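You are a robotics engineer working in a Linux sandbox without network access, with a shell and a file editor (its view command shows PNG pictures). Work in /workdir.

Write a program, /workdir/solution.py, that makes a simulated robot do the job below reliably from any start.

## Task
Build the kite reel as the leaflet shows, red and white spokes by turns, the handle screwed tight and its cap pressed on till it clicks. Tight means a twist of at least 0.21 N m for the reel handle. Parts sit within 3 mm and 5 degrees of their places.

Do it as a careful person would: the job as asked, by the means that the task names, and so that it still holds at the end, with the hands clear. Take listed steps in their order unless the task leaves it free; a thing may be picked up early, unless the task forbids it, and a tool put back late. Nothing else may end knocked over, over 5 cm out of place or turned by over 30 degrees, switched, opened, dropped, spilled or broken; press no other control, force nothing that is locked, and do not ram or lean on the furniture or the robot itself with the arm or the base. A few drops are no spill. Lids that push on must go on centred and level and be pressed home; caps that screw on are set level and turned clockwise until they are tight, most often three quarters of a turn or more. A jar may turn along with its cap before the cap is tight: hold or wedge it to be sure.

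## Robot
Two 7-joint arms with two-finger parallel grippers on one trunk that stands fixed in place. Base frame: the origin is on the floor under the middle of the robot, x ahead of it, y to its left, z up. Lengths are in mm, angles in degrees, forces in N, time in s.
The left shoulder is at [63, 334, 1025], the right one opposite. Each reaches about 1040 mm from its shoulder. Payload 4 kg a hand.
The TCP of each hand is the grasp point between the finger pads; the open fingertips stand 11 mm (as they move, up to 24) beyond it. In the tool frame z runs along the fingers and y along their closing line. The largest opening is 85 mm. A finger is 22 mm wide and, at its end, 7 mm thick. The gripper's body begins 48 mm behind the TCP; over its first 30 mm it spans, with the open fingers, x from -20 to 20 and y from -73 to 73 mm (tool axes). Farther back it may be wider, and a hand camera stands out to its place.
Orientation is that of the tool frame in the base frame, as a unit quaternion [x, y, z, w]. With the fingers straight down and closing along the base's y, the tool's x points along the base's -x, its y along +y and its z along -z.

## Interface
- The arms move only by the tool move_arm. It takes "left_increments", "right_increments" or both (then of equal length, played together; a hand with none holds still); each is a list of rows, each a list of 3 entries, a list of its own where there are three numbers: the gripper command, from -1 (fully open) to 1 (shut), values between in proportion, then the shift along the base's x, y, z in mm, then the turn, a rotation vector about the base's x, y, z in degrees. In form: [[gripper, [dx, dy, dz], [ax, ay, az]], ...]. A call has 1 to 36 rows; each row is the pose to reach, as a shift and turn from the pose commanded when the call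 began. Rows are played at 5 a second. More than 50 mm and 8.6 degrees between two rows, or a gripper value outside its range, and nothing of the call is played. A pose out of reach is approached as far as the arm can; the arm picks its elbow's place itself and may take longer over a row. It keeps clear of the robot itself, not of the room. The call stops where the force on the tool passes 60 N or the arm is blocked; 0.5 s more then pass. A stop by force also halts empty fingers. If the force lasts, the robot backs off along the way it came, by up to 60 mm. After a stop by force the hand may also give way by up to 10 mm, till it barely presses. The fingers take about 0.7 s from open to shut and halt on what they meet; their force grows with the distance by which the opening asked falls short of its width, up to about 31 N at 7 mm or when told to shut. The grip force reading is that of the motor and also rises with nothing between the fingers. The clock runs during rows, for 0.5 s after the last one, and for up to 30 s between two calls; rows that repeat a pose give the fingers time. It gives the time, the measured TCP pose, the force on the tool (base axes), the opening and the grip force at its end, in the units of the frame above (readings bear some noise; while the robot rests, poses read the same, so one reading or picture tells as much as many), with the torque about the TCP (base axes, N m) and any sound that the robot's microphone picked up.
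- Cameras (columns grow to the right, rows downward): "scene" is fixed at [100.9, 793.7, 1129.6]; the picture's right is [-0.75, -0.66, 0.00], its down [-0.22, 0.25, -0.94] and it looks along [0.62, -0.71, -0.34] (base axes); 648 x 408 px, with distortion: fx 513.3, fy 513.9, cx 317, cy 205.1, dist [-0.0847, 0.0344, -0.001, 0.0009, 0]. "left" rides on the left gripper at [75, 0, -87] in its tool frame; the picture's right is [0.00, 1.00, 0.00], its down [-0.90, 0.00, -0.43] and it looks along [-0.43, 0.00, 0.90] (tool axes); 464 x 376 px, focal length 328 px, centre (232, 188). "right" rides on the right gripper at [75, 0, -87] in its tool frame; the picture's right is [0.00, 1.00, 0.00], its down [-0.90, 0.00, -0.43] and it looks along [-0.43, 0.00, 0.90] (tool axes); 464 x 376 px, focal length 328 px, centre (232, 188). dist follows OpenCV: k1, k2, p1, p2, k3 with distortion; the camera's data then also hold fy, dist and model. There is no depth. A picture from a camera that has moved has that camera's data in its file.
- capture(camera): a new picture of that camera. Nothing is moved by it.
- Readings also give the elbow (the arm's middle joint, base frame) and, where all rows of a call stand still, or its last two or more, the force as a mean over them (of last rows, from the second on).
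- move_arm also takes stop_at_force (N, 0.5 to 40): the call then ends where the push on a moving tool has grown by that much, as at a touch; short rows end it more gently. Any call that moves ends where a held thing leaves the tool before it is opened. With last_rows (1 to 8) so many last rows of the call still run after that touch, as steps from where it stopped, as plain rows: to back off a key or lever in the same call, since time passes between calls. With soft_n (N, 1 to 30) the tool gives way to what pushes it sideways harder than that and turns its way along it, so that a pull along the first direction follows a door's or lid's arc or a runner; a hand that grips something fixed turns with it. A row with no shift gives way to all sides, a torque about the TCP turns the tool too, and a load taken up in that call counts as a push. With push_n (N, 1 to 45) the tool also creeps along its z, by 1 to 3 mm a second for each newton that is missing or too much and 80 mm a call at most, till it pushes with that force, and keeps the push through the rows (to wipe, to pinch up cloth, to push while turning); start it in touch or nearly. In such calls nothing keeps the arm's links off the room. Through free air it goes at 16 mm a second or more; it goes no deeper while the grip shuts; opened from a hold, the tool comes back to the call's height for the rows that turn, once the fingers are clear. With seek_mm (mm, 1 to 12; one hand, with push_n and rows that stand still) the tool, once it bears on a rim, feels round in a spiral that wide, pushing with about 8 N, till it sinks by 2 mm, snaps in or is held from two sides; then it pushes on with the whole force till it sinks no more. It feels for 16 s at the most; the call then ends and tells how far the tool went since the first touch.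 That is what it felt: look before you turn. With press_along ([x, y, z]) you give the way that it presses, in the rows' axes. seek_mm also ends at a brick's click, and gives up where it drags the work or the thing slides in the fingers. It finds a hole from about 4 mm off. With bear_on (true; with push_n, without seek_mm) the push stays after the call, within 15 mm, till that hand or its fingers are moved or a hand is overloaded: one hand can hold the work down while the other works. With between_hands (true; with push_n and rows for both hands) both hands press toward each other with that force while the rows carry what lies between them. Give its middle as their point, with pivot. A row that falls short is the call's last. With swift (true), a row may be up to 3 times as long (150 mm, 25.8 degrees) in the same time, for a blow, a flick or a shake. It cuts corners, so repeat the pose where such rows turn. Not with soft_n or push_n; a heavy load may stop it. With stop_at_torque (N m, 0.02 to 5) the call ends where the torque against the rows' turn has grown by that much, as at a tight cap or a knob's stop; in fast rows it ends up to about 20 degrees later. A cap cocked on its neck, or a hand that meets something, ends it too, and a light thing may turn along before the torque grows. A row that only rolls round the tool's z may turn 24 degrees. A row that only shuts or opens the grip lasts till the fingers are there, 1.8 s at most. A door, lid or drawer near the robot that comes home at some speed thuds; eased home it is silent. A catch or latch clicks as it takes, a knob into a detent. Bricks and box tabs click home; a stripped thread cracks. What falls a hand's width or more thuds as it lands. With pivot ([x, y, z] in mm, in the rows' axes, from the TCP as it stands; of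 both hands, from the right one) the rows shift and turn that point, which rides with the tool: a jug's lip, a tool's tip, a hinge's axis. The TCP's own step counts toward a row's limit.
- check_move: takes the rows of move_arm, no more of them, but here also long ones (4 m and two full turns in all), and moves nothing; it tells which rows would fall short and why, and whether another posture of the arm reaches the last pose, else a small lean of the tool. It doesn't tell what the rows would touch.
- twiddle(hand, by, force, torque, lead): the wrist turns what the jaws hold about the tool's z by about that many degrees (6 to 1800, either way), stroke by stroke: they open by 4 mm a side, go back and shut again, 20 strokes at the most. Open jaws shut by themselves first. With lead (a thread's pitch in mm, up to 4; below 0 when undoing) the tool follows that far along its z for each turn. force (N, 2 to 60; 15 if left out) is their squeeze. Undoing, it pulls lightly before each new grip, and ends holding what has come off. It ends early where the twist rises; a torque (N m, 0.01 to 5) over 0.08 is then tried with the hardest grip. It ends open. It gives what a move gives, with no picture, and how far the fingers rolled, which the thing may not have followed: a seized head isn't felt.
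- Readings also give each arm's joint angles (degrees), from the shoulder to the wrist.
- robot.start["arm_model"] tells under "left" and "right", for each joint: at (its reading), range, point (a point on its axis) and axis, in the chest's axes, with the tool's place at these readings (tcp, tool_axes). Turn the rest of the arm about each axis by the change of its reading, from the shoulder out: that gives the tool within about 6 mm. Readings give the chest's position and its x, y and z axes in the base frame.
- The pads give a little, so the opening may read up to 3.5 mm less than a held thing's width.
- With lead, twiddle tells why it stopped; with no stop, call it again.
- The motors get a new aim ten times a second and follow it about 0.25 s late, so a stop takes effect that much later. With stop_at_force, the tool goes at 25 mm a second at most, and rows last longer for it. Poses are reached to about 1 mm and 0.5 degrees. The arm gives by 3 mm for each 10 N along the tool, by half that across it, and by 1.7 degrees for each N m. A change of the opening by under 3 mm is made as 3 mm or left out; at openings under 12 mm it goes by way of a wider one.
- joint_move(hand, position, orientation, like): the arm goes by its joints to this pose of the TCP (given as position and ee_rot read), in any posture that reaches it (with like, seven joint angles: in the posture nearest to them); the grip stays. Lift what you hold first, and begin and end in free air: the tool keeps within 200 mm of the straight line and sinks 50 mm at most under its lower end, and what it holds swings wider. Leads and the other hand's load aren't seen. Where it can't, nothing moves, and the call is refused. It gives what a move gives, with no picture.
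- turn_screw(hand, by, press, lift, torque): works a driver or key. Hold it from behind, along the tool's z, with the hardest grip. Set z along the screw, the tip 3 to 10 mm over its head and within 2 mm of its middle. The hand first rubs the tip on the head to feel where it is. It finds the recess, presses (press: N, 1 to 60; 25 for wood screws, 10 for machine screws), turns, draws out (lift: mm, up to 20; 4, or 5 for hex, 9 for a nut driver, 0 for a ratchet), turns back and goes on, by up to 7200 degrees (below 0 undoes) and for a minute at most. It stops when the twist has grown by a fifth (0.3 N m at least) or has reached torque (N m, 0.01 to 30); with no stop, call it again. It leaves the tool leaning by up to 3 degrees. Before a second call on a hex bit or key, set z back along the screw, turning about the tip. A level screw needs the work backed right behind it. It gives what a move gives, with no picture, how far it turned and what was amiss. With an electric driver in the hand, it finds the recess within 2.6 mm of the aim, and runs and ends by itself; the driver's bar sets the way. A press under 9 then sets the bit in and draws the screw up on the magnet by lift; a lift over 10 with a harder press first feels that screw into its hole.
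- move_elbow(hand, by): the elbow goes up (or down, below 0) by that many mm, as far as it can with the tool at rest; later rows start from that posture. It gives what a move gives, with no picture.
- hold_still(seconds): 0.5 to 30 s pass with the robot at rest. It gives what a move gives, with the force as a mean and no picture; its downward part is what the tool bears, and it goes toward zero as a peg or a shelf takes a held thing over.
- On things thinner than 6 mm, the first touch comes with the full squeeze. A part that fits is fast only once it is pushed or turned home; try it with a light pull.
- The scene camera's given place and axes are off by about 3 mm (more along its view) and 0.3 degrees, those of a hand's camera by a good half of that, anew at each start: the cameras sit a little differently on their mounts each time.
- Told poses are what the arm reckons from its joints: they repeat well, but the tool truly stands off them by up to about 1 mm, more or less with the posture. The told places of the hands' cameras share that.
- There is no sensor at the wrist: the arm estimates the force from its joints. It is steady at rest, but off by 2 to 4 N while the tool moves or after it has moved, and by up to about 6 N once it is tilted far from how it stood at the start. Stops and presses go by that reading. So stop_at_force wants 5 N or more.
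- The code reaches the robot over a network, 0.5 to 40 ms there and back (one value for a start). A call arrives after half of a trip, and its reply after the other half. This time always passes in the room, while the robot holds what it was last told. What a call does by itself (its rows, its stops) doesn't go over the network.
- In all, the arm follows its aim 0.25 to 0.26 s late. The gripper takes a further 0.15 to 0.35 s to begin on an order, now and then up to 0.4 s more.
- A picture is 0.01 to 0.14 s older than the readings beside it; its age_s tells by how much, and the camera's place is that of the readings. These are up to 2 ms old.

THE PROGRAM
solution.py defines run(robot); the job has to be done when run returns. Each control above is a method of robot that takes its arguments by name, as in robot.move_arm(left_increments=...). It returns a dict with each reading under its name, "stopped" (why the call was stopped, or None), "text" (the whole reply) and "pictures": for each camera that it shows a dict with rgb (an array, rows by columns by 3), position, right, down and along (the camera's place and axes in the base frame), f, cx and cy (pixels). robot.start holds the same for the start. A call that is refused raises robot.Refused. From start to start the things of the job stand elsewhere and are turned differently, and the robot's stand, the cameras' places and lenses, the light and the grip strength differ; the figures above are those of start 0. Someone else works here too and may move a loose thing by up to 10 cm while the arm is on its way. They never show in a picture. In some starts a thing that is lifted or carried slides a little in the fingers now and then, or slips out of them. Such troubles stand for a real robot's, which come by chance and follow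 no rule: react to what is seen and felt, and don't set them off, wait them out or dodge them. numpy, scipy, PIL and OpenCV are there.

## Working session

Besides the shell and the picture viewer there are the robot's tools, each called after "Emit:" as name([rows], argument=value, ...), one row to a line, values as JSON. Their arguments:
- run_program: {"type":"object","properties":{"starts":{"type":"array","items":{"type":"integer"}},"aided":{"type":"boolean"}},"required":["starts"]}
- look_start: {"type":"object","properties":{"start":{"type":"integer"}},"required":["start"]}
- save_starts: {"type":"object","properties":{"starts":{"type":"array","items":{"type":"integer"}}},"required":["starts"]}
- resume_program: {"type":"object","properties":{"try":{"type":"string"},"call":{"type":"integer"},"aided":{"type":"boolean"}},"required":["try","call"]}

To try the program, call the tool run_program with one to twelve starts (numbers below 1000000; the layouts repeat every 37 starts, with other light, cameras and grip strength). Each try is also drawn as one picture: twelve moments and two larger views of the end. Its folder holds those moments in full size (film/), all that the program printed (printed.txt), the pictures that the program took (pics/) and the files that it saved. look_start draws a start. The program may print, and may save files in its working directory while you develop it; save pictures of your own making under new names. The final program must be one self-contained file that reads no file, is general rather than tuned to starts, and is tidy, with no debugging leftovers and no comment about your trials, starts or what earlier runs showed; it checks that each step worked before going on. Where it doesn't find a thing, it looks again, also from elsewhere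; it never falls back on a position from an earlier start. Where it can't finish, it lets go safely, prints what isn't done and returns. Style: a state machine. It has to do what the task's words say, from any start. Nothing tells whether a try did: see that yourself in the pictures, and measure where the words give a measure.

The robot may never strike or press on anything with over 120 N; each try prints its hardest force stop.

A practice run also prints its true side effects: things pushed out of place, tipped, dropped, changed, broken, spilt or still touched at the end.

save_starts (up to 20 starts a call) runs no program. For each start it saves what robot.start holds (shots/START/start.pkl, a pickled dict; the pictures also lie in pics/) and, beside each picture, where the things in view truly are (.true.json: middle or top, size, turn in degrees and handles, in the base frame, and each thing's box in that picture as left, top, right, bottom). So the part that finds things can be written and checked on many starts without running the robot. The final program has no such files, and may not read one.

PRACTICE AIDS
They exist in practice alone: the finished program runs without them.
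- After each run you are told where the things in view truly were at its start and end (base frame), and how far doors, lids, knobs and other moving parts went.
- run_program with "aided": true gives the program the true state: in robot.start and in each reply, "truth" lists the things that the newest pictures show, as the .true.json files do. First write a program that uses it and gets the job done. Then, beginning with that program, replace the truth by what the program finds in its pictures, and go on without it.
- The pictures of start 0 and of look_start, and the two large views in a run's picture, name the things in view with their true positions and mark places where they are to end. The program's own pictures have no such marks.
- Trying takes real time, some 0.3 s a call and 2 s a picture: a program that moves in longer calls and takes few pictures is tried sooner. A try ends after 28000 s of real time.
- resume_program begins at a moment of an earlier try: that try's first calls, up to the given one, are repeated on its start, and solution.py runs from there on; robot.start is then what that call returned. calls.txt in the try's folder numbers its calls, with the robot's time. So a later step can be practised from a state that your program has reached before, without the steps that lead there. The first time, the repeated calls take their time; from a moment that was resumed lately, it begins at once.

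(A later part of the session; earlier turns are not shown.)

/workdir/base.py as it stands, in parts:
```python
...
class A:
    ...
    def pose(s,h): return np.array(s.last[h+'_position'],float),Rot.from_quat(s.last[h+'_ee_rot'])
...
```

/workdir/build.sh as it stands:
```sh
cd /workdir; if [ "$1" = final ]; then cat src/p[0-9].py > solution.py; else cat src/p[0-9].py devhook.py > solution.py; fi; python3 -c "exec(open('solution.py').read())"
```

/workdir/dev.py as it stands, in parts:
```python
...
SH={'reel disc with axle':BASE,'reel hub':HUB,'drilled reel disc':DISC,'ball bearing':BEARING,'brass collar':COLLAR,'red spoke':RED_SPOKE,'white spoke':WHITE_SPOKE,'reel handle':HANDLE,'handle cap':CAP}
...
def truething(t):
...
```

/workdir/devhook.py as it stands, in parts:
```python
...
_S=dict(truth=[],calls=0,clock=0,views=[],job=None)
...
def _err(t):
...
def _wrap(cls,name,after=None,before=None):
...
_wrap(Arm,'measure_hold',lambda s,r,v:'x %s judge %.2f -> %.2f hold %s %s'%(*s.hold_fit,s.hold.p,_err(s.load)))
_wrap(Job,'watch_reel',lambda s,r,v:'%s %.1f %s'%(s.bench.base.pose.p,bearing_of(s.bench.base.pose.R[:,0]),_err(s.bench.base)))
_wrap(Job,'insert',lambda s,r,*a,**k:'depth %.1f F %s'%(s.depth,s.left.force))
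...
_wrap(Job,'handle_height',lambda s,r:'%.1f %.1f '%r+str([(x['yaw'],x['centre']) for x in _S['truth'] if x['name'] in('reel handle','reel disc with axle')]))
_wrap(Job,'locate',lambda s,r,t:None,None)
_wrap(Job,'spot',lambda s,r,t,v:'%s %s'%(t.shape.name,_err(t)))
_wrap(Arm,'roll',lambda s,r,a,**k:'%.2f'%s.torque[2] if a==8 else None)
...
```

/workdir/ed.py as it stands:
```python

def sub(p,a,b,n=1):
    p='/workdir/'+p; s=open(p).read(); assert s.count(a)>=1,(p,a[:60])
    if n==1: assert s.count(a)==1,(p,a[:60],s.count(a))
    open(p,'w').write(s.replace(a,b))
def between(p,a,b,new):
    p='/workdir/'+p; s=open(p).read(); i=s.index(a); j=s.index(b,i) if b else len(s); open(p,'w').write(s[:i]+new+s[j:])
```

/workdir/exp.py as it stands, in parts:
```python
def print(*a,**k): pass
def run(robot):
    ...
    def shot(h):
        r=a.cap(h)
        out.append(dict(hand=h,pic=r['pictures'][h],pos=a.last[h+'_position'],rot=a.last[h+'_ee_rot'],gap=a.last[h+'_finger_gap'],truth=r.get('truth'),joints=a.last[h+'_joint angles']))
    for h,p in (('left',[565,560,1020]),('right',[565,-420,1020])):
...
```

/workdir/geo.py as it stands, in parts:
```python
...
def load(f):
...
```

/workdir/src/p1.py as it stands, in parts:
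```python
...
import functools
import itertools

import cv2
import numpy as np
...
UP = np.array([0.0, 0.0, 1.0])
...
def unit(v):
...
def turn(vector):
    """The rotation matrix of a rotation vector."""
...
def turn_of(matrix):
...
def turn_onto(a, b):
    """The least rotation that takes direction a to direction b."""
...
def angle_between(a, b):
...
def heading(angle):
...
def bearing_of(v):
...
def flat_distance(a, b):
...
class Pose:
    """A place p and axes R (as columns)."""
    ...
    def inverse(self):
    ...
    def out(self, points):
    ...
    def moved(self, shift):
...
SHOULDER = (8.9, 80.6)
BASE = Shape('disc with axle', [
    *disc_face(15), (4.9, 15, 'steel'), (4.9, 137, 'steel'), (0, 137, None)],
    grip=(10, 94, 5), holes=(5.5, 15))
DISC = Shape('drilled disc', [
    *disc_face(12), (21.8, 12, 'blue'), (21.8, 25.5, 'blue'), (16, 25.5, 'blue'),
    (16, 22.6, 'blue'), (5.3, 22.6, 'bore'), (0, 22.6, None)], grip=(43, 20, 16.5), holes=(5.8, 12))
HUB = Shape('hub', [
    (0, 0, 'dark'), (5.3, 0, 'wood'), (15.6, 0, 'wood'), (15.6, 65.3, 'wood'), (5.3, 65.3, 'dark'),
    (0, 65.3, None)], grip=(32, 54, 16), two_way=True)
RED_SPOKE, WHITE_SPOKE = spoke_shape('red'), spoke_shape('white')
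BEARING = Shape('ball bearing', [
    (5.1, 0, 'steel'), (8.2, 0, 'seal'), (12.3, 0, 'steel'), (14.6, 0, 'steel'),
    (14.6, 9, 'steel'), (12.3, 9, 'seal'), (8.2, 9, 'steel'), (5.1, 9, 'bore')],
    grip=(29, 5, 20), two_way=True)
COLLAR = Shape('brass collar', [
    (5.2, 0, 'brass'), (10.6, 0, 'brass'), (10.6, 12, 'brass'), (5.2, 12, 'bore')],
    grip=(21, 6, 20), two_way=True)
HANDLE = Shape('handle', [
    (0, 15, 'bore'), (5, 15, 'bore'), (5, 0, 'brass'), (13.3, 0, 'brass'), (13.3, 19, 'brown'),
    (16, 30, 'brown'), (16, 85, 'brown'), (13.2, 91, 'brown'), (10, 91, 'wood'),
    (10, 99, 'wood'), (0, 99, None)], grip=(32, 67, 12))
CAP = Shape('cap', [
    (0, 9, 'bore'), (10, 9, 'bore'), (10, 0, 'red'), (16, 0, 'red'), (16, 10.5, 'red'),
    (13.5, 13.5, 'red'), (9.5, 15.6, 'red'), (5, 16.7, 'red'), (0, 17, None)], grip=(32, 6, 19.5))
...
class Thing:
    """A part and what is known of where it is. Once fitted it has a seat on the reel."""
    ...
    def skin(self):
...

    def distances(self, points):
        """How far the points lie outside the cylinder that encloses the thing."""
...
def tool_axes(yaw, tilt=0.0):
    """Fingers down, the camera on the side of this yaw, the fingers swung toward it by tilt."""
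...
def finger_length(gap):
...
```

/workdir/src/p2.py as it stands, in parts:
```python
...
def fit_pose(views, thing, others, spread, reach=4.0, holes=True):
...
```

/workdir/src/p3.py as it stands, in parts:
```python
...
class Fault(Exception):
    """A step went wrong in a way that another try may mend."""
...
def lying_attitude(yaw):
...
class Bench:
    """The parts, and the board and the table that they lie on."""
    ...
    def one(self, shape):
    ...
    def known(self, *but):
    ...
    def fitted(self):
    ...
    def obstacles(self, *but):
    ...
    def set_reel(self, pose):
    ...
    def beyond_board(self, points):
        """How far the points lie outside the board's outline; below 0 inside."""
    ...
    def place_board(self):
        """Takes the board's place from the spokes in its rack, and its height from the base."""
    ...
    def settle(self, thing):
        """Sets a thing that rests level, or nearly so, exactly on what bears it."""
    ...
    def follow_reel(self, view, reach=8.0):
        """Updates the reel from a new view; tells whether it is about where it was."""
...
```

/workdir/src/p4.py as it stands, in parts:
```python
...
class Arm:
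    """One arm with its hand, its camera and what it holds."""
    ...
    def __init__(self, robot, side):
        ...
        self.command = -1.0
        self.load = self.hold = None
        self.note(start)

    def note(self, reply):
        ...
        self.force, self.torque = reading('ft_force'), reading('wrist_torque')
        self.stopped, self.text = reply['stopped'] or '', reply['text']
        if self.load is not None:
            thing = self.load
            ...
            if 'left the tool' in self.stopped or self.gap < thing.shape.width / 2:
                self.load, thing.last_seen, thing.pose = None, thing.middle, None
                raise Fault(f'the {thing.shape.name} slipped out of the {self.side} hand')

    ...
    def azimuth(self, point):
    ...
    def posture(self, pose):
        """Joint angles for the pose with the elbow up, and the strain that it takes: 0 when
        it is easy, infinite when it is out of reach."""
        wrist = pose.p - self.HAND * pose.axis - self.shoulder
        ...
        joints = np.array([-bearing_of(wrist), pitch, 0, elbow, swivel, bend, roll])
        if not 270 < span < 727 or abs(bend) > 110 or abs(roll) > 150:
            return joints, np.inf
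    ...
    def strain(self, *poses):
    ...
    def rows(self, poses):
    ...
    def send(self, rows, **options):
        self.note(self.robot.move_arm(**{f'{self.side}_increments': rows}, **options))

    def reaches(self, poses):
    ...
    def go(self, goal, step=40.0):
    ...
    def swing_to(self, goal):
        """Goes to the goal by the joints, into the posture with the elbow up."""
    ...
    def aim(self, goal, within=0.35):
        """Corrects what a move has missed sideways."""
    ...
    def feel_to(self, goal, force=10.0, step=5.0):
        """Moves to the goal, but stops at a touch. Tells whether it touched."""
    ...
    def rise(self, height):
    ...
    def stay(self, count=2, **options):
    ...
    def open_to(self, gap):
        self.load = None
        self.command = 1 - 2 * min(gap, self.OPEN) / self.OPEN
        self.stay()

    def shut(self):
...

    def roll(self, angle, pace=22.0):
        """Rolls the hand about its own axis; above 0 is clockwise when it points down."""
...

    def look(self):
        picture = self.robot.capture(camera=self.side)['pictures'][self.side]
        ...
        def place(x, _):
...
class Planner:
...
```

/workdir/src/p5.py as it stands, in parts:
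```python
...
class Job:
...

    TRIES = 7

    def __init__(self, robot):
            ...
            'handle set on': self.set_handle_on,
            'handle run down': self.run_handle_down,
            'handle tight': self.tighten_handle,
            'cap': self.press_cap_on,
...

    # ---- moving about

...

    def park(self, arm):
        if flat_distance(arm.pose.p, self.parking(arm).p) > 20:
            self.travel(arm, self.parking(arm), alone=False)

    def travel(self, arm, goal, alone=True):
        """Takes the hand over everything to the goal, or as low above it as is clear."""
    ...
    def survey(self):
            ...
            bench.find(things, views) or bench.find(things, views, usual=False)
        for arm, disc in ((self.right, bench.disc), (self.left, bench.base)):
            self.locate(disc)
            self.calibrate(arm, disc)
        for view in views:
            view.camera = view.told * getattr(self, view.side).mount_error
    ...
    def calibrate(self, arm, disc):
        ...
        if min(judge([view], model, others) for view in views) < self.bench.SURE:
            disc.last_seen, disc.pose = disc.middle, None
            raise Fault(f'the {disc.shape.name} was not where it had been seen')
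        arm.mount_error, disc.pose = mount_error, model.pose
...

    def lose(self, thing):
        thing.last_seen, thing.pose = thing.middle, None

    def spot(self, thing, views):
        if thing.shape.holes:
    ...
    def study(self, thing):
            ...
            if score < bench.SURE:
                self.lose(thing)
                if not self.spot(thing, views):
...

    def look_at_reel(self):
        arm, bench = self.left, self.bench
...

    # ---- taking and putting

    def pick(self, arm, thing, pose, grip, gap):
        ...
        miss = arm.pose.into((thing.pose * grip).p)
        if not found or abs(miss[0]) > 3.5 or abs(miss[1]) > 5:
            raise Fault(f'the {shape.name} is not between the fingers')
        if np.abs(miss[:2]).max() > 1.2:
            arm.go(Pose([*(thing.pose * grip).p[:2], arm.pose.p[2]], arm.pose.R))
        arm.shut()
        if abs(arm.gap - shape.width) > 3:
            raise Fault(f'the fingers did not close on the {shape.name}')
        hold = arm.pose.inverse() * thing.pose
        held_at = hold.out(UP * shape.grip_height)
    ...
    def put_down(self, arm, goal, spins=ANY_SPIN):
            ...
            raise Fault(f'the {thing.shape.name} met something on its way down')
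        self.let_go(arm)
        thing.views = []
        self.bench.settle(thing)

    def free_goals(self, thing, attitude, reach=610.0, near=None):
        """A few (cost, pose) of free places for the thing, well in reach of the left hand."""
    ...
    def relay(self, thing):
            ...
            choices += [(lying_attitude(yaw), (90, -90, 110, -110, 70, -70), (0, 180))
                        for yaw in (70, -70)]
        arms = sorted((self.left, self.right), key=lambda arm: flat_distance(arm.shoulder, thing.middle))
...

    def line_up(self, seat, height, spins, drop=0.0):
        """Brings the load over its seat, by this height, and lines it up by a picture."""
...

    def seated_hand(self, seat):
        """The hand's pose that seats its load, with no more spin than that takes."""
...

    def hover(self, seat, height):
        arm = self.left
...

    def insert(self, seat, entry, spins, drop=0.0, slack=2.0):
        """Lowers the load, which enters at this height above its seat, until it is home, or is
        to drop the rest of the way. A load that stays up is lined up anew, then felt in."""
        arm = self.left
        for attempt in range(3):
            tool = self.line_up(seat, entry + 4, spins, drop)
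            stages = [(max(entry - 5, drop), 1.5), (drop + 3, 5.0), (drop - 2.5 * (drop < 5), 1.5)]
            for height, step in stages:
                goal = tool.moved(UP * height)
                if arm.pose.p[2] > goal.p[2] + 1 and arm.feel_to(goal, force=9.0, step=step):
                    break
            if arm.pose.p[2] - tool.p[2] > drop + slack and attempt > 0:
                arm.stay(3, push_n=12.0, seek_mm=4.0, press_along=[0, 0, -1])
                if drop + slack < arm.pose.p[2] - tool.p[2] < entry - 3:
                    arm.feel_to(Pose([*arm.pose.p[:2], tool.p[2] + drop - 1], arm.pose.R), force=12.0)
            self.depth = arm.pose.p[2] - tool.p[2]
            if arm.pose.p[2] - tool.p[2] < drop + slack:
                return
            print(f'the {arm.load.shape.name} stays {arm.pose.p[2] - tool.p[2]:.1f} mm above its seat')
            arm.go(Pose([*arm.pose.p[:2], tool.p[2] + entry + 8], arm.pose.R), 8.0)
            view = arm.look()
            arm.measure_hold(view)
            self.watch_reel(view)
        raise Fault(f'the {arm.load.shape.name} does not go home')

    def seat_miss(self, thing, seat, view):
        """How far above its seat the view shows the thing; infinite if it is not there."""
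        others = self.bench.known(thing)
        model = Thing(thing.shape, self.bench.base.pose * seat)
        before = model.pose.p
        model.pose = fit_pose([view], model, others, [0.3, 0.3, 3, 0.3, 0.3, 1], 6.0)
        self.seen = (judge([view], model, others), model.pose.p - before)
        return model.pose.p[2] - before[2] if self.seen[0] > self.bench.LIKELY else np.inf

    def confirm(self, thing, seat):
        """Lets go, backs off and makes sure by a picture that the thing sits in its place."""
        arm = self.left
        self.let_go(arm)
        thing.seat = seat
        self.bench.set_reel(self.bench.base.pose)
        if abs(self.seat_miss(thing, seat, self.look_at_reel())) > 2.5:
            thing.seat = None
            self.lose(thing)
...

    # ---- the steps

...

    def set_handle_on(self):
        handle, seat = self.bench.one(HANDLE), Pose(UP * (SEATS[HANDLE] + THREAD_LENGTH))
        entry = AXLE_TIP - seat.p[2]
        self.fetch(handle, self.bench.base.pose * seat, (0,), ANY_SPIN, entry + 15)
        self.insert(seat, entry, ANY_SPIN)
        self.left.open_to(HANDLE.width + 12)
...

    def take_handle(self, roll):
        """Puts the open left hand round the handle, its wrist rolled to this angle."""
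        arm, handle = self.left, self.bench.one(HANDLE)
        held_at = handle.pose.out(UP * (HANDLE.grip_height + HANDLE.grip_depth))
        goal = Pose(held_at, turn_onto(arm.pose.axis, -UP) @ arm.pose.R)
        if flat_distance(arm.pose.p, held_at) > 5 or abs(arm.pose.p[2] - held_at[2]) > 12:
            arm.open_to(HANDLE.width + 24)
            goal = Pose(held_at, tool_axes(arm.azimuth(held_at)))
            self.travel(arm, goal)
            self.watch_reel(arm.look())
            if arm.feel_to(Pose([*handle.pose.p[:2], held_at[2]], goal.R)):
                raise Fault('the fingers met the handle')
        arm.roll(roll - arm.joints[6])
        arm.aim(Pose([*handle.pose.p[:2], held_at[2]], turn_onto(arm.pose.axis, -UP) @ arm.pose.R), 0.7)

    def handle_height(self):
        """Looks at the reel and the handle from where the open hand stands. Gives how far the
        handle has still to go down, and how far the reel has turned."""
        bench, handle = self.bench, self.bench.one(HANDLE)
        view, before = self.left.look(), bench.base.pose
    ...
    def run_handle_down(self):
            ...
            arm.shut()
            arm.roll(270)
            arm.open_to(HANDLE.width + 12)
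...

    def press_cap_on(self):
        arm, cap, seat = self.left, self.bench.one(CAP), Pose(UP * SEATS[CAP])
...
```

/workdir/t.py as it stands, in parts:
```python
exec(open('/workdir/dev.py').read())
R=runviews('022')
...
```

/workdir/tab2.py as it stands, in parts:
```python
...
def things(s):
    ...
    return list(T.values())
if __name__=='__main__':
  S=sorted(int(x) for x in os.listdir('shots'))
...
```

```bash
cd /workdir && python3 - <<'E'
from ed import *
p='src/p4.py'
sub(p,"""        self.load = self.hold = None
        self.note(start)""","""        self.load = self.hold = None
        self.heard_click = False
        self.note(start)""")
sub(p,"""        self.stopped, self.text = reply['stopped'] or '', reply['text']
""","""        self.stopped = reply['stopped'] or ''
        self.heard_click |= bool(re.search('heard:.*(snap|click)', reply['text']))
""")
between(p,'    def roll(self','    def look(self','''    def roll(self, angle, sink=0.0):
        """Rolls the hand about its own axis; above 0 is clockwise when it points down."""
        count = int(abs(angle) / 22) + 1
        self.send([[self.command, [0, 0, -sink * share], (self.pose.axis * angle * share).tolist()]
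                   for share in np.arange(1, count + 1) / count])

''')
sub('src/p1.py',"import itertools\n","import itertools\nimport re\n")
p='src/p5.py'
between(p,'    TRIES = 7','    # ---- moving about','''    TRIES = 9

    def __init__(self, robot):
        self.robot = robot
        self.bench = Bench()
        self.planner = Planner(self.bench)
        self.left, self.right = Arm(robot, 'left'), Arm(robot, 'right')
        self.state = 'survey'
        self.steps = {
            'survey': self.survey,
            'disc with axle': self.bring_base,
            'hub': lambda: self.fit_on_axle(HUB, drop=9.0),
            **{f'red spoke {n + 1}': functools.partial(self.fit_spoke, RED_SPOKE, 2 * n)
               for n in range(3)},
            **{f'white spoke {n + 1}': functools.partial(self.fit_spoke, WHITE_SPOKE, 2 * n + 1)
               for n in range(3)},
            'drilled disc': lambda: self.fit_on_axle(DISC),
            'ball bearing': lambda: self.fit_on_axle(BEARING, drop=2.0),
            'brass collar': lambda: self.fit_on_axle(COLLAR),
            'handle set on': self.set_handle_on,
            'handle run down': self.run_handle_down,
            'handle tight': self.tighten_handle,
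            'cap set on': self.set_cap_on,
            'cap pressed home': self.press_cap,
            'last look': self.check_reel}

    def run(self):
        states = list(self.steps)
        faults = dict.fromkeys(states, 0)
        while self.state != 'done' and faults[self.state] < self.TRIES:
            try:
                if faults[self.state]:
                    self.recover()
                following = self.steps[self.state]()
                self.state = following or (states + ['done'])[states.index(self.state) + 1]
            except (Fault, self.robot.Refused) as fault:
                print(f'{self.state}: {fault}')
                faults[self.state] += 1
        if self.state == 'done':
            print('the kite reel is built')
        else:
            print('not done:', ', '.join(states[states.index(self.state):]))
        self.finish()

    def recover(self):
        """After a fault: an empty hand opens and rises clear of whatever is near it."""
        for arm in (self.right, self.left):
            if arm.load is None:
                if arm.command > 0 and arm.gap > 3:
                    arm.open_to(arm.gap + 14)
                self.back_off(arm)

    def back_off(self, arm):
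        low = self.bench.board_top + 135 - arm.pose.p[2]
        if low > 0 and arm.strain(arm.pose.moved(UP * low)) < np.inf:
            arm.rise(low)

    def finish(self):
        """Puts down whatever is still held and takes the hands clear."""
        for arm in (self.left, self.right):
            for step in (self.set_aside, self.park):
                try:
                    step(arm)
                except (Fault, self.robot.Refused) as fault:
                    print(f'clearing the {arm.side} hand: {fault}')

''')
between(p,'    def park(self','    def travel','''    def park(self, arm):
        if self.bench.board is not None and flat_distance(arm.pose.p, self.parking(arm).p) > 20:
            self.travel(arm, self.parking(arm), alone=False)

''')
sub(p,"""        for arm, disc in ((self.right, bench.disc), (self.left, bench.base)):
            self.locate(disc)
            self.calibrate(arm, disc)
""","""        for disc in (bench.base, bench.disc):
            self.locate(disc)
        for arm in (self.right, self.left):
            self.calibrate(arm, min(bench.base, bench.disc,
                                    key=lambda disc: flat_distance(disc.middle, arm.shoulder)))
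""")
sub(p,"""            disc.last_seen, disc.pose = disc.middle, None
""","""            disc.lose()
""")
between(p,'    def lose(self','    def spot(self','')
sub(p,"self.lose(thing)","thing.lose()",0)
sub('src/p4.py',"""                self.load, thing.last_seen, thing.pose = None, thing.middle, None
""","""                self.load = None
                thing.lose()
""")
sub('src/p1.py',"""    def distances(self, points):""","""    def lose(self):
        self.last_seen, self.pose, self.seat = self.middle, None, None

    def distances(self, points):""")
between(p,'    def look_at_reel','    # ---- taking and putting','''    def look_at_reel(self, arm, above=0.0):
        """Looks at the reel from over its top, or as near to that as the arm reaches."""
        bench = self.bench
        top = max(thing.skin[:, 2].max() for thing in [bench.base, *bench.fitted()])
        over = np.array([*bench.base.pose.p[:2], max(top, bench.board_top + above) + 50])
        facing = arm.azimuth(over)
        poses = [Pose(over - back * heading(facing), tool_axes(facing, tilt))
                 for back, tilt in ((25, 8), (40, 16), (70, 28), (120, 45), (170, 58))]
        self.travel(arm, next((pose for pose in poses if arm.strain(pose) < 5), poses[-1]))
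        return arm.look()

''')
sub(p,"""        if not found or abs(miss[0]) > 3.5 or abs(miss[1]) > 5:
            raise""","""        if not found or abs(miss[0]) > 3.5 or abs(miss[1]) > 5:
            thing.lose()
            raise""")
sub(p,"""        if abs(arm.gap - shape.width) > 3:
            raise""","""        if abs(arm.gap - shape.width) > 3:
            thing.lose()
            raise""")
sub(p,"""    def free_goals(self""","""    def set_aside(self, arm):
        \"\"\"Puts the load down on a free place, upright if it can stand.\"\"\"
        thing = arm.load
        if thing is None:
            return
        attitudes = [np.eye(3)] * (thing.shape not in (RED_SPOKE, WHITE_SPOKE))
        attitudes += [lying_attitude(yaw) for yaw in range(0, 360, 60)]
        for attitude in attitudes:
            for _, goal in self.free_goals(thing, attitude):
                if self.planner.placing(arm, thing, arm.hold, goal, ANY_SPIN, 30)[1] is not None:
                    self.put_down(arm, goal)
                    return
        raise Fault(f'no place to put the {thing.shape.name} down')

    def free_goals(self""")
between(p,'    def line_up','    def seated_hand','''    def review(self):
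        """Looks again how the load sits in the left hand and where the reel stands."""
        view = self.left.look()
        self.left.measure_hold(view)
        if self.left.load.shape is not DISC:
            self.watch_reel(view)

    def line_up(self, seat, height, spins, drop=0.0):
        """Brings the load over its seat, by this height, and lines it up by pictures. Gives
        the pose of the hand with which it would be seated."""
        arm = self.left
        for _ in range(3):
            goal = (self.bench.base.pose * seat).moved(UP * drop)
            tool = self.hand_pose(arm, goal, spins, height - drop)
            self.travel(arm, tool.moved(UP * (height - drop)))
            self.review()
            tool = self.seated_hand(seat)
            if flat_distance(tool.p, arm.pose.p) < 8:
                break
        if arm.pose.p[2] > tool.p[2] + height + 25:
            arm.go(Pose([*tool.p[:2], arm.pose.p[2]], tool.R))
            if arm.feel_to(tool.moved(UP * (height + 4))):
                raise Fault(f'the {arm.load.shape.name} met something above its place')
            self.review()
            tool = self.seated_hand(seat)
        if arm.pose.p[2] > tool.p[2] + height + 3:
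            arm.go(tool.moved(UP * (height + 1)), 5.0)
        arm.aim(tool.moved(UP * height))
        return tool

''')
between(p,'    def hover(self','    # ---- the steps','''    def insert(self, seat, entry, spins, drop=0.0, slack=2.0):
        """Lowers the load, which enters at this height above its seat, until it is home, or is
        to drop the rest of the way. A load that stays up is lined up anew, then felt in."""
        arm = self.left
        for attempt in range(3):
            tool = self.line_up(seat, entry + 4, spins, drop)
            stages = [(max(entry - 5, drop), 1.5), (drop + 3, 5.0), (drop - 2.0 * (drop < 5), 1.5)]
            for height, step in stages:
                goal = tool.moved(UP * height)
                if arm.pose.p[2] > goal.p[2] + 1 and arm.feel_to(goal, force=9.0, step=step):
                    break
            if attempt > 0 and arm.pose.p[2] - tool.p[2] > entry - 3:
                arm.stay(3, push_n=12.0, seek_mm=4.0, press_along=[0, 0, -1])
                if drop + slack < arm.pose.p[2] - tool.p[2] < entry - 3:
                    arm.feel_to(Pose([*arm.pose.p[:2], tool.p[2] + drop - 1], arm.pose.R), 12.0)
            self.depth = arm.pose.p[2] - tool.p[2]
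            if arm.pose.p[2] - tool.p[2] < drop + slack:
                return
            print(f'the {arm.load.shape.name} stays {arm.pose.p[2] - tool.p[2]:.1f} mm too high')
            arm.go(Pose([*arm.pose.p[:2], tool.p[2] + entry + 14], arm.pose.R), 8.0)
            self.review()
            if arm.load.shape is DISC:
                self.watch_reel(self.look_at_reel(self.right))
        name = arm.load.shape.name
        if arm.load.shape not in (RED_SPOKE, WHITE_SPOKE):
            self.set_aside(arm)
        raise Fault(f'the {name} does not go home')

    def seat_miss(self, thing, seat, view, heights=(0.0,)):
        """How far above its seat the view shows the thing; infinite if it is not there."""
        others, seated = self.bench.known(thing), self.bench.base.pose * seat
        models = [Thing(thing.shape, seated.moved(UP * height)) for height in heights]
        model = max(models, key=lambda model: judge([view], model, others))
        model.pose = fit_pose([view], model, others, [0.4, 0.4, 3, 0.3, 0.3, 1], 6.0)
        self.seen = (judge([view], model, others), model.pose.p - seated.p)
        return model.pose.p[2] - seated.p[2] if self.seen[0] > self.bench.LIKELY else np.inf

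    def sits(self, thing, seat, entry):
        """Whether the thing, which no hand holds, is in its place. One that hangs above its
        place is noted there, to be taken again."""
        bench = self.bench
        for above, heights in ((0, [0.0]), (230, np.arange(0, entry + 3, 3.0))):
            thing.seat = seat
            bench.set_reel(bench.base.pose)
            view = self.look_at_reel(self.left, above)
            if not bench.follow_reel(view):
                thing.lose()
                self.watch_reel(view)
            miss = self.seat_miss(thing, seat, view, heights)
            if abs(miss) < 3:
                thing.seat = seat
                bench.set_reel(bench.base.pose)
                return True
        thing.pose, thing.seat = (bench.base.pose * seat).moved(UP * min(miss, entry)), None
        if miss == np.inf:
            thing.lose()
        return False

    def fit(self, thing, seat, entry, tilts, spins, drop=0.0, slack=2.0):
        """Takes the thing to its seat on the reel, and makes sure that it sits there."""
        if thing.pose is None and thing.last_seen is not None:
            near = flat_distance(thing.last_seen, (self.bench.base.pose * seat).p) < 12
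            if near and self.sits(thing, seat, entry):
                return
        goal = (self.bench.base.pose * seat).moved(UP * drop)
        self.fetch(thing, goal, tilts, spins, entry + 15 - drop)
        self.insert(seat, entry, spins, drop, slack)
        self.let_go(self.left)
        if not self.sits(thing, seat, entry):
            raise Fault(f'the {thing.shape.name} does not sit in its place')

''')
sub(p,"""            self.look_at_reel()
            return 'disc with axle'""","""            self.watch_reel(self.look_at_reel(arm))
            return 'disc with axle'""")
between(p,'    def set_handle_on','    def take_handle','''    def set_handle_on(self):
        height = SEATS[HANDLE] + THREAD_LENGTH
        self.fit(self.bench.one(HANDLE), Pose(UP * height), AXLE_TIP - height, (0, 12), ANY_SPIN)

''')
between(p,'    def take_handle','    def handle_height','''    def take_handle(self, roll):
        """Puts the open left hand round the handle, its wrist rolled to this angle."""
        arm, handle = self.left, self.bench.one(HANDLE)

        def around():
            held_at = handle.pose.out(UP * (HANDLE.grip_height + HANDLE.grip_depth))
            return Pose(held_at, turn_onto(arm.pose.axis, -UP) @ arm.pose.R)

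        if np.linalg.norm(arm.pose.p - around().p) > 8:
            arm.open_to(HANDLE.width + 24)
            self.travel(arm, Pose(around().p, tool_axes(arm.azimuth(handle.middle))))
            self.watch_reel(arm.look())
            arm.go(Pose([*around().p[:2], arm.pose.p[2]], around().R))
            if arm.feel_to(around()):
                raise Fault('the fingers met the handle')
        arm.roll(roll - arm.joints[6])
        arm.aim(around(), 0.7)

''')
sub(p,"arm.roll(270)","arm.roll(270, sink=1.5)")
between(p,'    def press_cap_on',None,'''    def set_cap_on(self):
        self.left.heard_click &= self.left.load is None and self.bench.one(CAP).pose is None
        entry = SEATS[HANDLE] + HANDLE.height - SEATS[CAP]
        self.fit(self.bench.one(CAP), Pose(UP * SEATS[CAP]), entry, UPRIGHT_TILTS, ANY_SPIN, slack=4.0)

    def press_cap(self):
        """Presses on the cap with the shut fingers until it clicks."""
        arm, cap = self.left, self.bench.one(CAP)
        if not arm.heard_click:
            top = cap.pose.out(UP * CAP.height)
            touch = Pose(top + UP * finger_length(0), tool_axes(arm.azimuth(top)))
            arm.shut()
            self.travel(arm, touch)
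            arm.aim(touch.moved(UP * 8))
            arm.feel_to(touch.moved(UP * -14), force=28.0, step=1.5)
            arm.rise(12)
        if not arm.heard_click:
            self.watch_reel(self.look_at_reel(arm))
            raise Fault('the cap did not click')

    def check_reel(self):
        """Looks from the side whether every part is still in its place."""
        bench = self.bench
        self.park(self.left)
        view = self.look_at_reel(self.right)
        self.watch_reel(view)
        for thing in (bench.disc, bench.one(HANDLE), bench.one(CAP)):
            if abs(self.seat_miss(thing, thing.seat, view)) > 3:
                print(f'the {thing.shape.name} seems not to be in its place')


def run(robot):
    Job(robot).run()
''')
p='devhook.py'
sub(p,"_wrap(Job,'locate',lambda s,r,t:None,None)\n","""_J=judge
def judge(*a):
    _S['j']=_J(*a); return _S['j']
_wrap(Bench,'follow',lambda s,r,t,v,**k:'%s %.2f %s'%(t.shape.name,_S['j'],_err(t)) if _S['j']<0.5 or not r else None)
""")
sub(p,"_wrap(Job,'watch_reel',lambda s,r,v:'%s %.1f %s'%(s.bench.base.pose.p,bearing_of(s.bench.base.pose.R[:,0]),_err(s.bench.base)))",
"_wrap(Bench,'follow_reel',lambda s,r,v:'%s %.2f %s %.1f %s'%(r,_S['j'],s.base.pose.p,bearing_of(s.base.pose.R[:,0]),_err(s.base)))")
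E
sh build.sh; grep -n "self.text\|arm.text" src/*.py
cat > mock.py <<'E'
# kinematic dry run of the planning on the true layouts (no pictures)
exec(open('/workdir/dev.py').read())
class Refused(Exception): pass
class Mock:
    Refused=Refused
    def __init__(s,n):
        s.start=pickle.load(open('/workdir/shots/%d/start.pkl'%n,'rb')); s.st=dict(s.start); s.rows=0; s.bad=[]
    def set(s,side,pose,cmd=None):
        arm=getattr(s.job,side); j,strain=arm.posture(pose)
        if strain==np.inf: s.bad.append((s.job.state,side,pose.p.round().tolist(),j.round().tolist()))
        s.st[side+'_position']=pose.p; s.st[side+'_ee_rot']=Rotation.from_matrix(pose.R).as_quat(); s.st[side+'_joint angles']=j*arm.senses
    def move_arm(s,**k):
        side='left' if 'left_increments' in k else 'right'; arm=getattr(s.job,side); rows=k[side+'_increments']
        assert len(rows)<=36
        prev=[0,[0,0,0],[0,0,0]]
        for r in rows:
            d=np.linalg.norm(np.subtract(r[1],prev[1])); tv=turn_of(turn(r[2])@turn(prev[2]).T); a=np.linalg.norm(tv)
            assert d<=50 and (a<=8.6 or (a<24 and abs(unit(tv)@arm.pose.axis)>.999)),(d,a)
            prev=r; s.set(side,Pose(arm.pose.p+r[1],turn(r[2])@arm.pose.R))
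        s.rows+=len(rows)+2.5
        s.st[side+'_finger_gap']=(1-rows[-1][0])/2*85.3 if rows[-1][0]<1 else s.width
        return dict(s.st,text='',stopped=None)
    def check_move(s,**k): return dict(text='ok')
    def joint_move(s,hand,position,orientation,like):
        s.set(hand,Pose(position,Rotation.from_quat(orientation).as_matrix())); return dict(s.st,text='',stopped=None)
def layout(n):
    T={}
    for f in glob.glob('/workdir/shots/%d/**/*.true.json'%n,recursive=True):
        d=json.load(open(f))
        for t in (d if isinstance(d,list) else d['things']): T[(t['name'],round(t['centre'][1]/24) if 'spoke' in t['name'] else 0)]=t
    return list(T.values())
def make(n,log=True):
    m=Mock(n); j=m.job=Job(m); b=j.bench; T=layout(n)
    for t in T:
        if t['name'] in SH:
            th=next((x for x in b.things if x.shape is SH[t['name']] and x.pose is None),None)
            if th is None: continue
            th.pose=truething(t).pose
    b.place_board()
    for a in (j.left,j.right): a.swing_to(j.parking(a))
    return m,j,b
Arm.look=lambda s:None; Arm.measure_hold=lambda s,v:None; Bench.follow=lambda *a,**k:True; Bench.follow_reel=lambda *a,**k:True
Job.seat_miss=lambda *a:0.; Bench.refine=lambda s,t,p,v,f:(1,p)
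_pick=Job.pick
def pick(s,arm,t,*a):
    s.robot.width=t.shape.width; _pick(s,arm,t,*a); s.robot.log.append('%s:%s(%.0f)'%(arm.side[0],t.shape.name.split()[-1] if t.shape is not BASE else 'BASE',angle_between(arm.pose.axis,-UP)))
Job.pick=pick
if __name__=='__main__':
  for n in map(int,sys.argv[1:]):
    t0=time.time(); m,j,b=make(n); m.log=[]
    miss=[t.shape.name for t in b.things if t.pose is None]
    if miss: print(n,'missing',miss); continue
    def down():
        j.take_handle(-135); j.left.roll(270); b.one(HANDLE).seat=Pose(UP*124); b.set_reel(b.base.pose)
    def tight():
        arm=j.left; m.width=0
        across=arm.posture(Pose(arm.pose.p,tool_axes(j.right.azimuth(arm.pose.p))))[0][6]; j.take_handle(across-16)
        try: j.hold_reel()
        except Fault: pass
        j.release_reel()
    def press():
        try: m.width=0; j.press_cap()
        except Fault: pass
    j.steps['handle run down']=down; j.steps['handle tight']=tight; j.steps['cap pressed home']=press; j.state='disc with axle'; j.TRIES=1
    j.run()
    print(n,'t=%.0f cpu=%.0f'%(m.rows/5,time.time()-t0),b.base.pose.p.round(),' '.join(x for x in m.log if x[0]=='r' or not x.endswith('(0)') or 'BASE' in x))
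    seen=set()
    for x in m.bad:
        if x[:2] not in seen: seen.add(x[:2]); print('    out of reach',x)
E
python3 mock.py 0 1 2 2>&1 | tail -20
```

```text
the kite reel is built
0 t=398 cpu=18 [633. 148. 744.] r:handle(15) l:cap(12)
cap set on: no way to take the cap
not done: cap set on, cap pressed home, last look
1 t=383 cpu=19 [638. 118. 744.] l:disc(12) r:handle(15) r:cap(0)
the kite reel is built
2 t=397 cpu=14 [638. 119. 744.] l:disc(12) r:handle(1) l:cap(12)
```

```bash
cd /workdir && (OMP_NUM_THREADS=1 python3 mock.py $(seq 3 19) > m1.txt 2>&1 & OMP_NUM_THREADS=1 python3 mock.py $(seq 20 36) > m2.txt 2>&1; wait); cat m1.txt m2.txt | grep -v "is built" | cut -c1-200
```

```text
cap set on: no way to take the cap
not done: cap set on, cap pressed home, last look
3 t=396 cpu=20 [638. 120. 744.] l:disc(25) r:handle(15) r:cap(0)
4 t=393 cpu=15 [647. 115. 744.] l:hub(12) l:disc(25) r:handle(15) l:cap(12)
handle set on: the handle could not be brought into reach
not done: handle set on, handle run down, handle tight, cap set on, cap pressed home, last look
5 t=342 cpu=18 [645. 113. 744.] r:handle(20) r:handle(0) r:handle(0) r:handle(0)
cap set on: no way to take the cap
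not done: cap set on, cap pressed home, last look
6 t=403 cpu=20 [631. 118. 735.] l:BASE(0) r:handle(15) r:cap(0)
    out of reach ('handle set on', 'right', [534.0, -42.0, 859.0], [-34.0, 60.0, 0.0, 140.0, 4.0, -96.0, 1.0])
7 t=389 cpu=15 [638. 120. 744.] r:handle(15) l:cap(12)
handle set on: the handle could not be brought into reach
not done: handle set on, handle run down, handle tight, cap set on, cap pressed home, last look
8 t=338 cpu=17 [638. 120. 744.] l:hub(12) l:disc(12) r:handle(0) r:handle(0) r:handle(0) r:handle(0)
cap set on: no way to take the cap
not done: cap set on, cap pressed home, last look
9 t=422 cpu=20 [630. 116. 744.] l:hub(15) r:handle(28) r:cap(0)
    out of reach ('hub', 'left', [534.0, 515.0, 847.0], [-43.0, 56.0, 0.0, 141.0, 38.0, -82.0, 8.0])
    out of reach ('handle set on', 'right', [648.0, -235.0, 796.0], [-6.0, 43.0, 0.0, 111.0, -53.0, -10.0, -173.0])
10 t=415 cpu=15 [632. 109. 744.] l:disc(25) r:handle(15) l:cap(18)
    out of reach ('handle set on', 'right', [535.0, -43.0, 859.0], [-34.0, 60.0, 0.0, 140.0, 4.0, -95.0, 1.0])
11 t=434 cpu=18 [639. 114. 744.] r:disc(0) r:handle(15) l:cap(12)
    out of reach ('handle set on', 'right', [542.0, -90.0, 837.0], [-28.0, 49.0, 0.0, 140.0, 1.0, -70.0, -12.0])
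cap set on: no way to take the cap
not done: cap set on, cap pressed home, last look
12 t=388 cpu=21 [638.  70. 744.] l:disc(12) r:handle(28) r:cap(0)
    out of reach ('handle set on', 'right', [645.0, -289.0, 802.0], [-1.0, 41.0, 0.0, 111.0, -63.0, -8.0, -154.0])
    out of reach ('handle tight', 'right', [487.0, -154.0, 922.0], [-20.0, 16.0, 0.0, 140.0, -12.0, -21.0, 9.0])
handle set on: the handle could not be brought into reach
not done: handle set on, handle run down, handle tight, cap set on, cap pressed home, last look
13 t=336 cpu=19 [633. 112. 744.] r:handle(0) r:handle(0) r:handle(0) r:handle(0)
cap set on: no way to take the cap
not done: cap set on, cap pressed home, last look
14 t=389 cpu=20 [629. 117. 744.] l:hub(12) l:disc(12) r:handle(15) r:cap(0)
15 t=403 cpu=16 [683. 228. 744.] l:hub(12) r:handle(28) l:cap(12)
16 t=399 cpu=15 [638. 170. 744.] r:handle(15) l:cap(12)
cap set on: no way to take the cap
not done: cap set on, cap pressed home, last look
17 t=379 cpu=21 [638. 120. 744.] l:disc(12) r:handle(15) r:cap(0)
brass collar: no way to take the brass collar
not done: brass collar, handle set on, handle run down, handle tight, cap set on, cap pressed home, last look
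18 t=214 cpu=14 [638.  70. 744.] l:disc(12)
cap set on: no way to take the cap
not done: cap set on, cap pressed home, last look
19 t=385 cpu=19 [644. 121. 744.] l:disc(25) r:handle(15) r:cap(0)
    out of reach ('handle set on', 'right', [656.0, -213.0, 795.0], [-7.0, 44.0, 0.0, 109.0, -57.0, -10.0, 157.0])
20 t=388 cpu=15 [638. 130. 744.] l:disc(25) r:handle(15) l:cap(12)
    out of reach ('handle set on', 'right', [536.0, -41.0, 877.0], [-34.0, 57.0, 0.0, 141.0, 4.0, -92.0, 1.0])
21 t=418 cpu=15 [643. 163. 744.] l:hub(12) l:handle(28) l:cap(12)
22 t=438 cpu=16 [670. 130. 735.] l:BASE(0) r:handle(15) l:cap(12)
23 t=401 cpu=16 [651. 222. 744.] l:disc(12) r:handle(15)
cap set on: no way to take the cap
not done: cap set on, cap pressed home, last look
24 t=386 cpu=19 [636.  63. 744.] l:disc(12) r:handle(15) r:cap(0)
    out of reach ('handle set on', 'right', [538.0, -74.0, 877.0], [-45.0, 56.0, 0.0, 140.0, 29.0, -90.0, 8.0])
    out of reach ('handle tight', 'right', [485.0, -159.0, 922.0], [-20.0, 16.0, 0.0, 141.0, -12.0, -21.0, 9.0])
cap set on: no way to take the cap
not done: cap set on, cap pressed home, last look
25 t=404 cpu=20 [647. 171. 735.] l:BASE(0) l:hub(12) r:handle(15) r:cap(0)
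    out of reach ('handle set on', 'right', [539.0, -38.0, 877.0], [-34.0, 56.0, 0.0, 140.0, 4.0, -92.0, 1.0])
cap set on: no way to take the cap
not done: cap set on, cap pressed home, last look
26 t=382 cpu=18 [638.  70. 744.] l:hub(12) l:disc(12) r:handle(15) r:cap(0)
    out of reach ('handle set on', 'right', [609.0, -249.0, 794.0], [-6.0, 40.0, 0.0, 113.0, -79.0, -6.0, 171.0])
    out of reach ('handle tight', 'right', [488.0, -136.0, 916.0], [-23.0, 19.0, 0.0, 141.0, -7.0, -27.0, 6.0])
27 t=394 cpu=16 [636. 114. 744.] l:disc(12) r:handle(15) l:cap(12)
    out of reach ('handle set on', 'right', [577.0, -253.0, 806.0], [-4.0, 36.0, 0.0, 120.0, -59.0, -9.0, 170.0])
cap set on: no way to take the cap
not done: cap set on, cap pressed home, last look
28 t=421 cpu=24 [584.  32. 735.] l:BASE(0) l:disc(12) r:handle(15) r:cap(12)
    out of reach ('handle tight', 'right', [446.0, -228.0, 935.0], [-9.0, 6.0, 0.0, 142.0, -58.0, -10.0, 50.0])
29 t=414 cpu=16 [638. 120. 744.] l:disc(12) r:handle(15) l:cap(12)
30 t=441 cpu=17 [634. 130. 735.] l:BASE(12) l:disc(12) r:handle(15) l:cap(12)
handle set on: the handle could not be brought into reach
not done: handle set on, handle run down, handle tight, cap set on, cap pressed home, last look
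31 t=337 cpu=19 [637. 122. 744.] r:handle(0) r:handle(0) r:handle(0) r:handle(0)
cap set on: no way to take the cap
not done: cap set on, cap pressed home, last look
32 t=386 cpu=21 [638. 120. 744.] l:disc(12) r:handle(28) r:cap(0)
cap set on: no way to take the cap
not done: cap set on, cap pressed home, last look
33 t=396 cpu=20 [619. 110. 735.] l:BASE(12) l:disc(12) r:handle(15) r:cap(0)
    out of reach ('handle set on', 'right', [538.0, -41.0, 877.0], [-34.0, 57.0, 0.0, 141.0, 4.0, -92.0, 1.0])
    out of reach ('handle tight', 'right', [477.0, -139.0, 919.0], [-22.0, 16.0, 0.0, 140.0, -12.0, -21.0, 10.0])
34 t=422 cpu=15 [638. 120. 744.] l:disc(12) r:handle(15) l:cap(12)
    out of reach ('handle set on', 'right', [586.0, -202.0, 793.0], [-11.0, 39.0, 0.0, 117.0, -51.0, -8.0, 166.0])
cap set on: no way to take the cap
not done: cap set on, cap pressed home, last look
35 t=393 cpu=21 [634. 130. 735.] l:BASE(0) l:disc(12) r:handle(15) r:cap(0)
cap set on: no way to take the cap
not done: cap set on, cap pressed home, last look
36 t=382 cpu=19 [638. 120. 744.] l:disc(12) r:handle(15) r:cap(0)
    out of reach ('handle set on', 'right', [628.0, -202.0, 796.0], [-14.0, 41.0, 0.0, 110.0, 58.0, -2.0, -164.0])
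```

```bash
cd /workdir && cat > t.py <<'E'
import sys; sys.argv=sys.argv[:1]
exec(open('/workdir/mock.py').read().replace("__name__=='__main__'","False"))
m,j,b=make(1); m.log=[]
for s in (HUB,DISC,BEARING,COLLAR,HANDLE): b.one(s).seat=Pose(UP*SEATS[s])
for i in range(6): b.things[2+i].seat=Pose(62*heading(60*i)+UP*5)
b.set_reel(b.base.pose)
cap=b.one(CAP); print(cap.pose.p,b.base.pose.p)
for c,g in j.free_goals(cap,np.eye(3)): print(c,g.p)
cap.pose=j.free_goals(cap,np.eye(3))[0][1]
goal=b.base.pose*Pose(UP*214)
for tilt in UPRIGHT_TILTS:
    W=sorted(j.planner.picks(j.left,cap,tilt),key=lambda w:w[0]); print(tilt,len(W))
    for c,p,g,gap in W[:1]:
        print('  ',c,g.p,gap,j.planner.placing(j.left,cap,g.inverse(),goal,ANY_SPIN,24)[0])
        tool=goal*g; print(j.planner.headroom(tool,44),j.planner.room(tool,44,b.obstacles(cap)),j.left.strain(tool))
for n in (5,8,13,31):
    m,j,b=make(n); h=b.one(HANDLE); print(n,h.middle,h.pose.axis,h.lean,b.beyond_board(h.middle))
    for tilt in (75,62):
        W=sorted(j.planner.picks(j.right,h,tilt),key=lambda w:w[0]); print('  ',tilt,len(W),[(round(w[0],1),j.right.posture(w[1]*w[2])[0].round()) for w in W[:1]])
E
python3 t.py
```

```text
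[ 626. -301.  744.] [638. 118. 744.]
8.53370817916437 [548.9  -27.19 744.  ]
14.20681381277393 [548.53 -75.19 744.  ]
16.646634248253953 [551.04 248.8  744.  ]
18.02924864599587 [563.41 296.71 744.  ]
0 40
   9.381400103423797 [ 0.   0.  25.5] 56 -8.656326082364346
(np.float64(218.00626927052667), np.float64(251.00626927052667)) 9.281704057386916 1.987595343473918
12 36
   10.25021338806106 [-3.6   2.08 25.56] 56 -9.2034555870596
(np.float64(216.25188227182798), np.float64(247.90701802359024)) 9.393058732848644 3.0093494802515544
-12 28
   10.80268578458687 [ 1.08 -4.02 25.56] 56 -7.385824080833245
(np.float64(216.2518822718281), np.float64(247.90701802359035)) 9.362935297600595 5.700626751262043
25 0
-25 0
5 [ 750. -261.  760.] [-1.   -0.02  0.  ] 89.99999999999999 -54.15922208016349
   75 0 []
   62 0 []
8 [ 704. -306.  760.] [ 0.69  0.72 -0.02] 91.0 -4.0
   75 0 []
   62 0 []
13 [ 611. -255.  760.] [-0.99 -0.16  0.  ] 89.99999999999999 -62.79732108407768
   75 0 []
   62 0 []
31 [ 635. -273.  760.] [-0.98 -0.21  0.  ] 89.99999999999999 -35.53184527846122
   75 0 []
   62 0 []
```

```bash
cd /workdir && python3 - <<'E'
from ed import *
p='src/p5.py'
sub(p,"""        self.let_go(arm)
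        thing.views = []
        self.bench.settle(thing)
""","""        self.let_go(arm)
        thing.pose, thing.views = Pose([*thing.pose.p[:2], goal.p[2]], thing.pose.R), []
        self.bench.settle(thing)
""")
sub(p,"for yaw in (70, -70)]","for yaw in (0, 60, -60)]")
sub('src/p4.py',"if not 270 < span < 727 or abs(bend) > 110 or abs(roll) > 150:","if not 255 < span < 727 or abs(bend) > 110 or abs(roll) > 158:")
E
(OMP_NUM_THREADS=1 python3 mock.py 1 3 5 6 8 9 12 13 18 > m1.txt 2>&1 & OMP_NUM_THREADS=1 python3 mock.py 19 24 25 26 28 31 33 35 36 > m2.txt 2>&1; wait); cat m1.txt m2.txt | grep -v "is built" | cut -c1-200
```

```text
1 t=434 cpu=20 [638. 118. 744.] l:disc(12) r:handle(15) r:cap(0)
3 t=446 cpu=19 [638. 120. 744.] l:disc(25) r:handle(15) r:cap(0)
5 t=468 cpu=21 [645. 113. 744.] r:handle(20) r:handle(15) r:cap(17)
    out of reach ('handle set on', 'right', [580.0, -58.0, 765.0], [-24.0, 69.0, 0.0, 44.0, 8.0, 86.0, -158.0])
6 t=454 cpu=21 [631. 118. 744.] l:BASE(0) r:handle(15) r:cap(0)
8 t=444 cpu=18 [638. 120. 744.] l:hub(12) l:disc(12) r:handle(0) r:handle(15) l:cap(12)
9 t=473 cpu=18 [630. 116. 744.] l:hub(15) r:handle(15) r:cap(0)
    out of reach ('handle set on', 'right', [634.0, -208.0, 793.0], [-9.0, 42.0, 0.0, 111.0, -57.0, -7.0, 174.0])
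12 t=439 cpu=18 [638.  70. 744.] l:disc(12) r:handle(15) r:cap(0)
    out of reach ('handle set on', 'right', [630.0, -252.0, 807.0], [-5.0, 40.0, 0.0, 112.0, -74.0, -7.0, -166.0])
13 t=445 cpu=18 [633. 112. 744.] r:handle(20) r:handle(15) l:cap(12)
brass collar: no way to take the brass collar
not done: brass collar, handle set on, handle run down, handle tight, cap set on, cap pressed home, last look
18 t=214 cpu=15 [638.  70. 744.] l:disc(12)
19 t=436 cpu=19 [644. 121. 744.] l:disc(25) r:handle(15) r:cap(0)
24 t=437 cpu=20 [636.  63. 744.] l:disc(12) r:handle(15) r:cap(0)
    out of reach ('handle set on', 'right', [539.0, -77.0, 864.0], [-27.0, 60.0, 0.0, 143.0, -3.0, -98.0, -1.0])
    out of reach ('handle tight', 'right', [492.0, -104.0, 904.0], [-27.0, 25.0, 0.0, 143.0, -3.0, -40.0, 2.0])
25 t=455 cpu=18 [647. 171. 744.] l:BASE(0) l:hub(12) r:handle(15) r:cap(0)
26 t=432 cpu=20 [638.  70. 744.] l:hub(12) l:disc(12) r:handle(15) r:cap(0)
28 t=457 cpu=25 [584.  32. 744.] l:BASE(0) l:disc(12) r:handle(15) r:cap(12)
    out of reach ('handle tight', 'right', [447.0, -210.0, 933.0], [-12.0, 7.0, 0.0, 144.0, -36.0, -14.0, 28.0])
31 t=425 cpu=15 [637. 122. 744.] r:handle(28) l:cap(12)
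    out of reach ('handle set on', 'right', [607.0, -294.0, 833.0], [-0.0, 35.0, 0.0, 107.0, 23.0, 18.0, -161.0])
33 t=448 cpu=18 [619. 110. 744.] l:BASE(12) l:disc(12) r:handle(15) r:cap(0)
35 t=444 cpu=21 [634. 130. 744.] l:BASE(0) l:disc(12) r:handle(15) r:cap(0)
36 t=432 cpu=20 [638. 120. 744.] l:disc(12) r:handle(15) r:cap(0)
    out of reach ('handle set on', 'right', [628.0, -202.0, 796.0], [-14.0, 41.0, 0.0, 110.0, 58.0, -2.0, -164.0])
```

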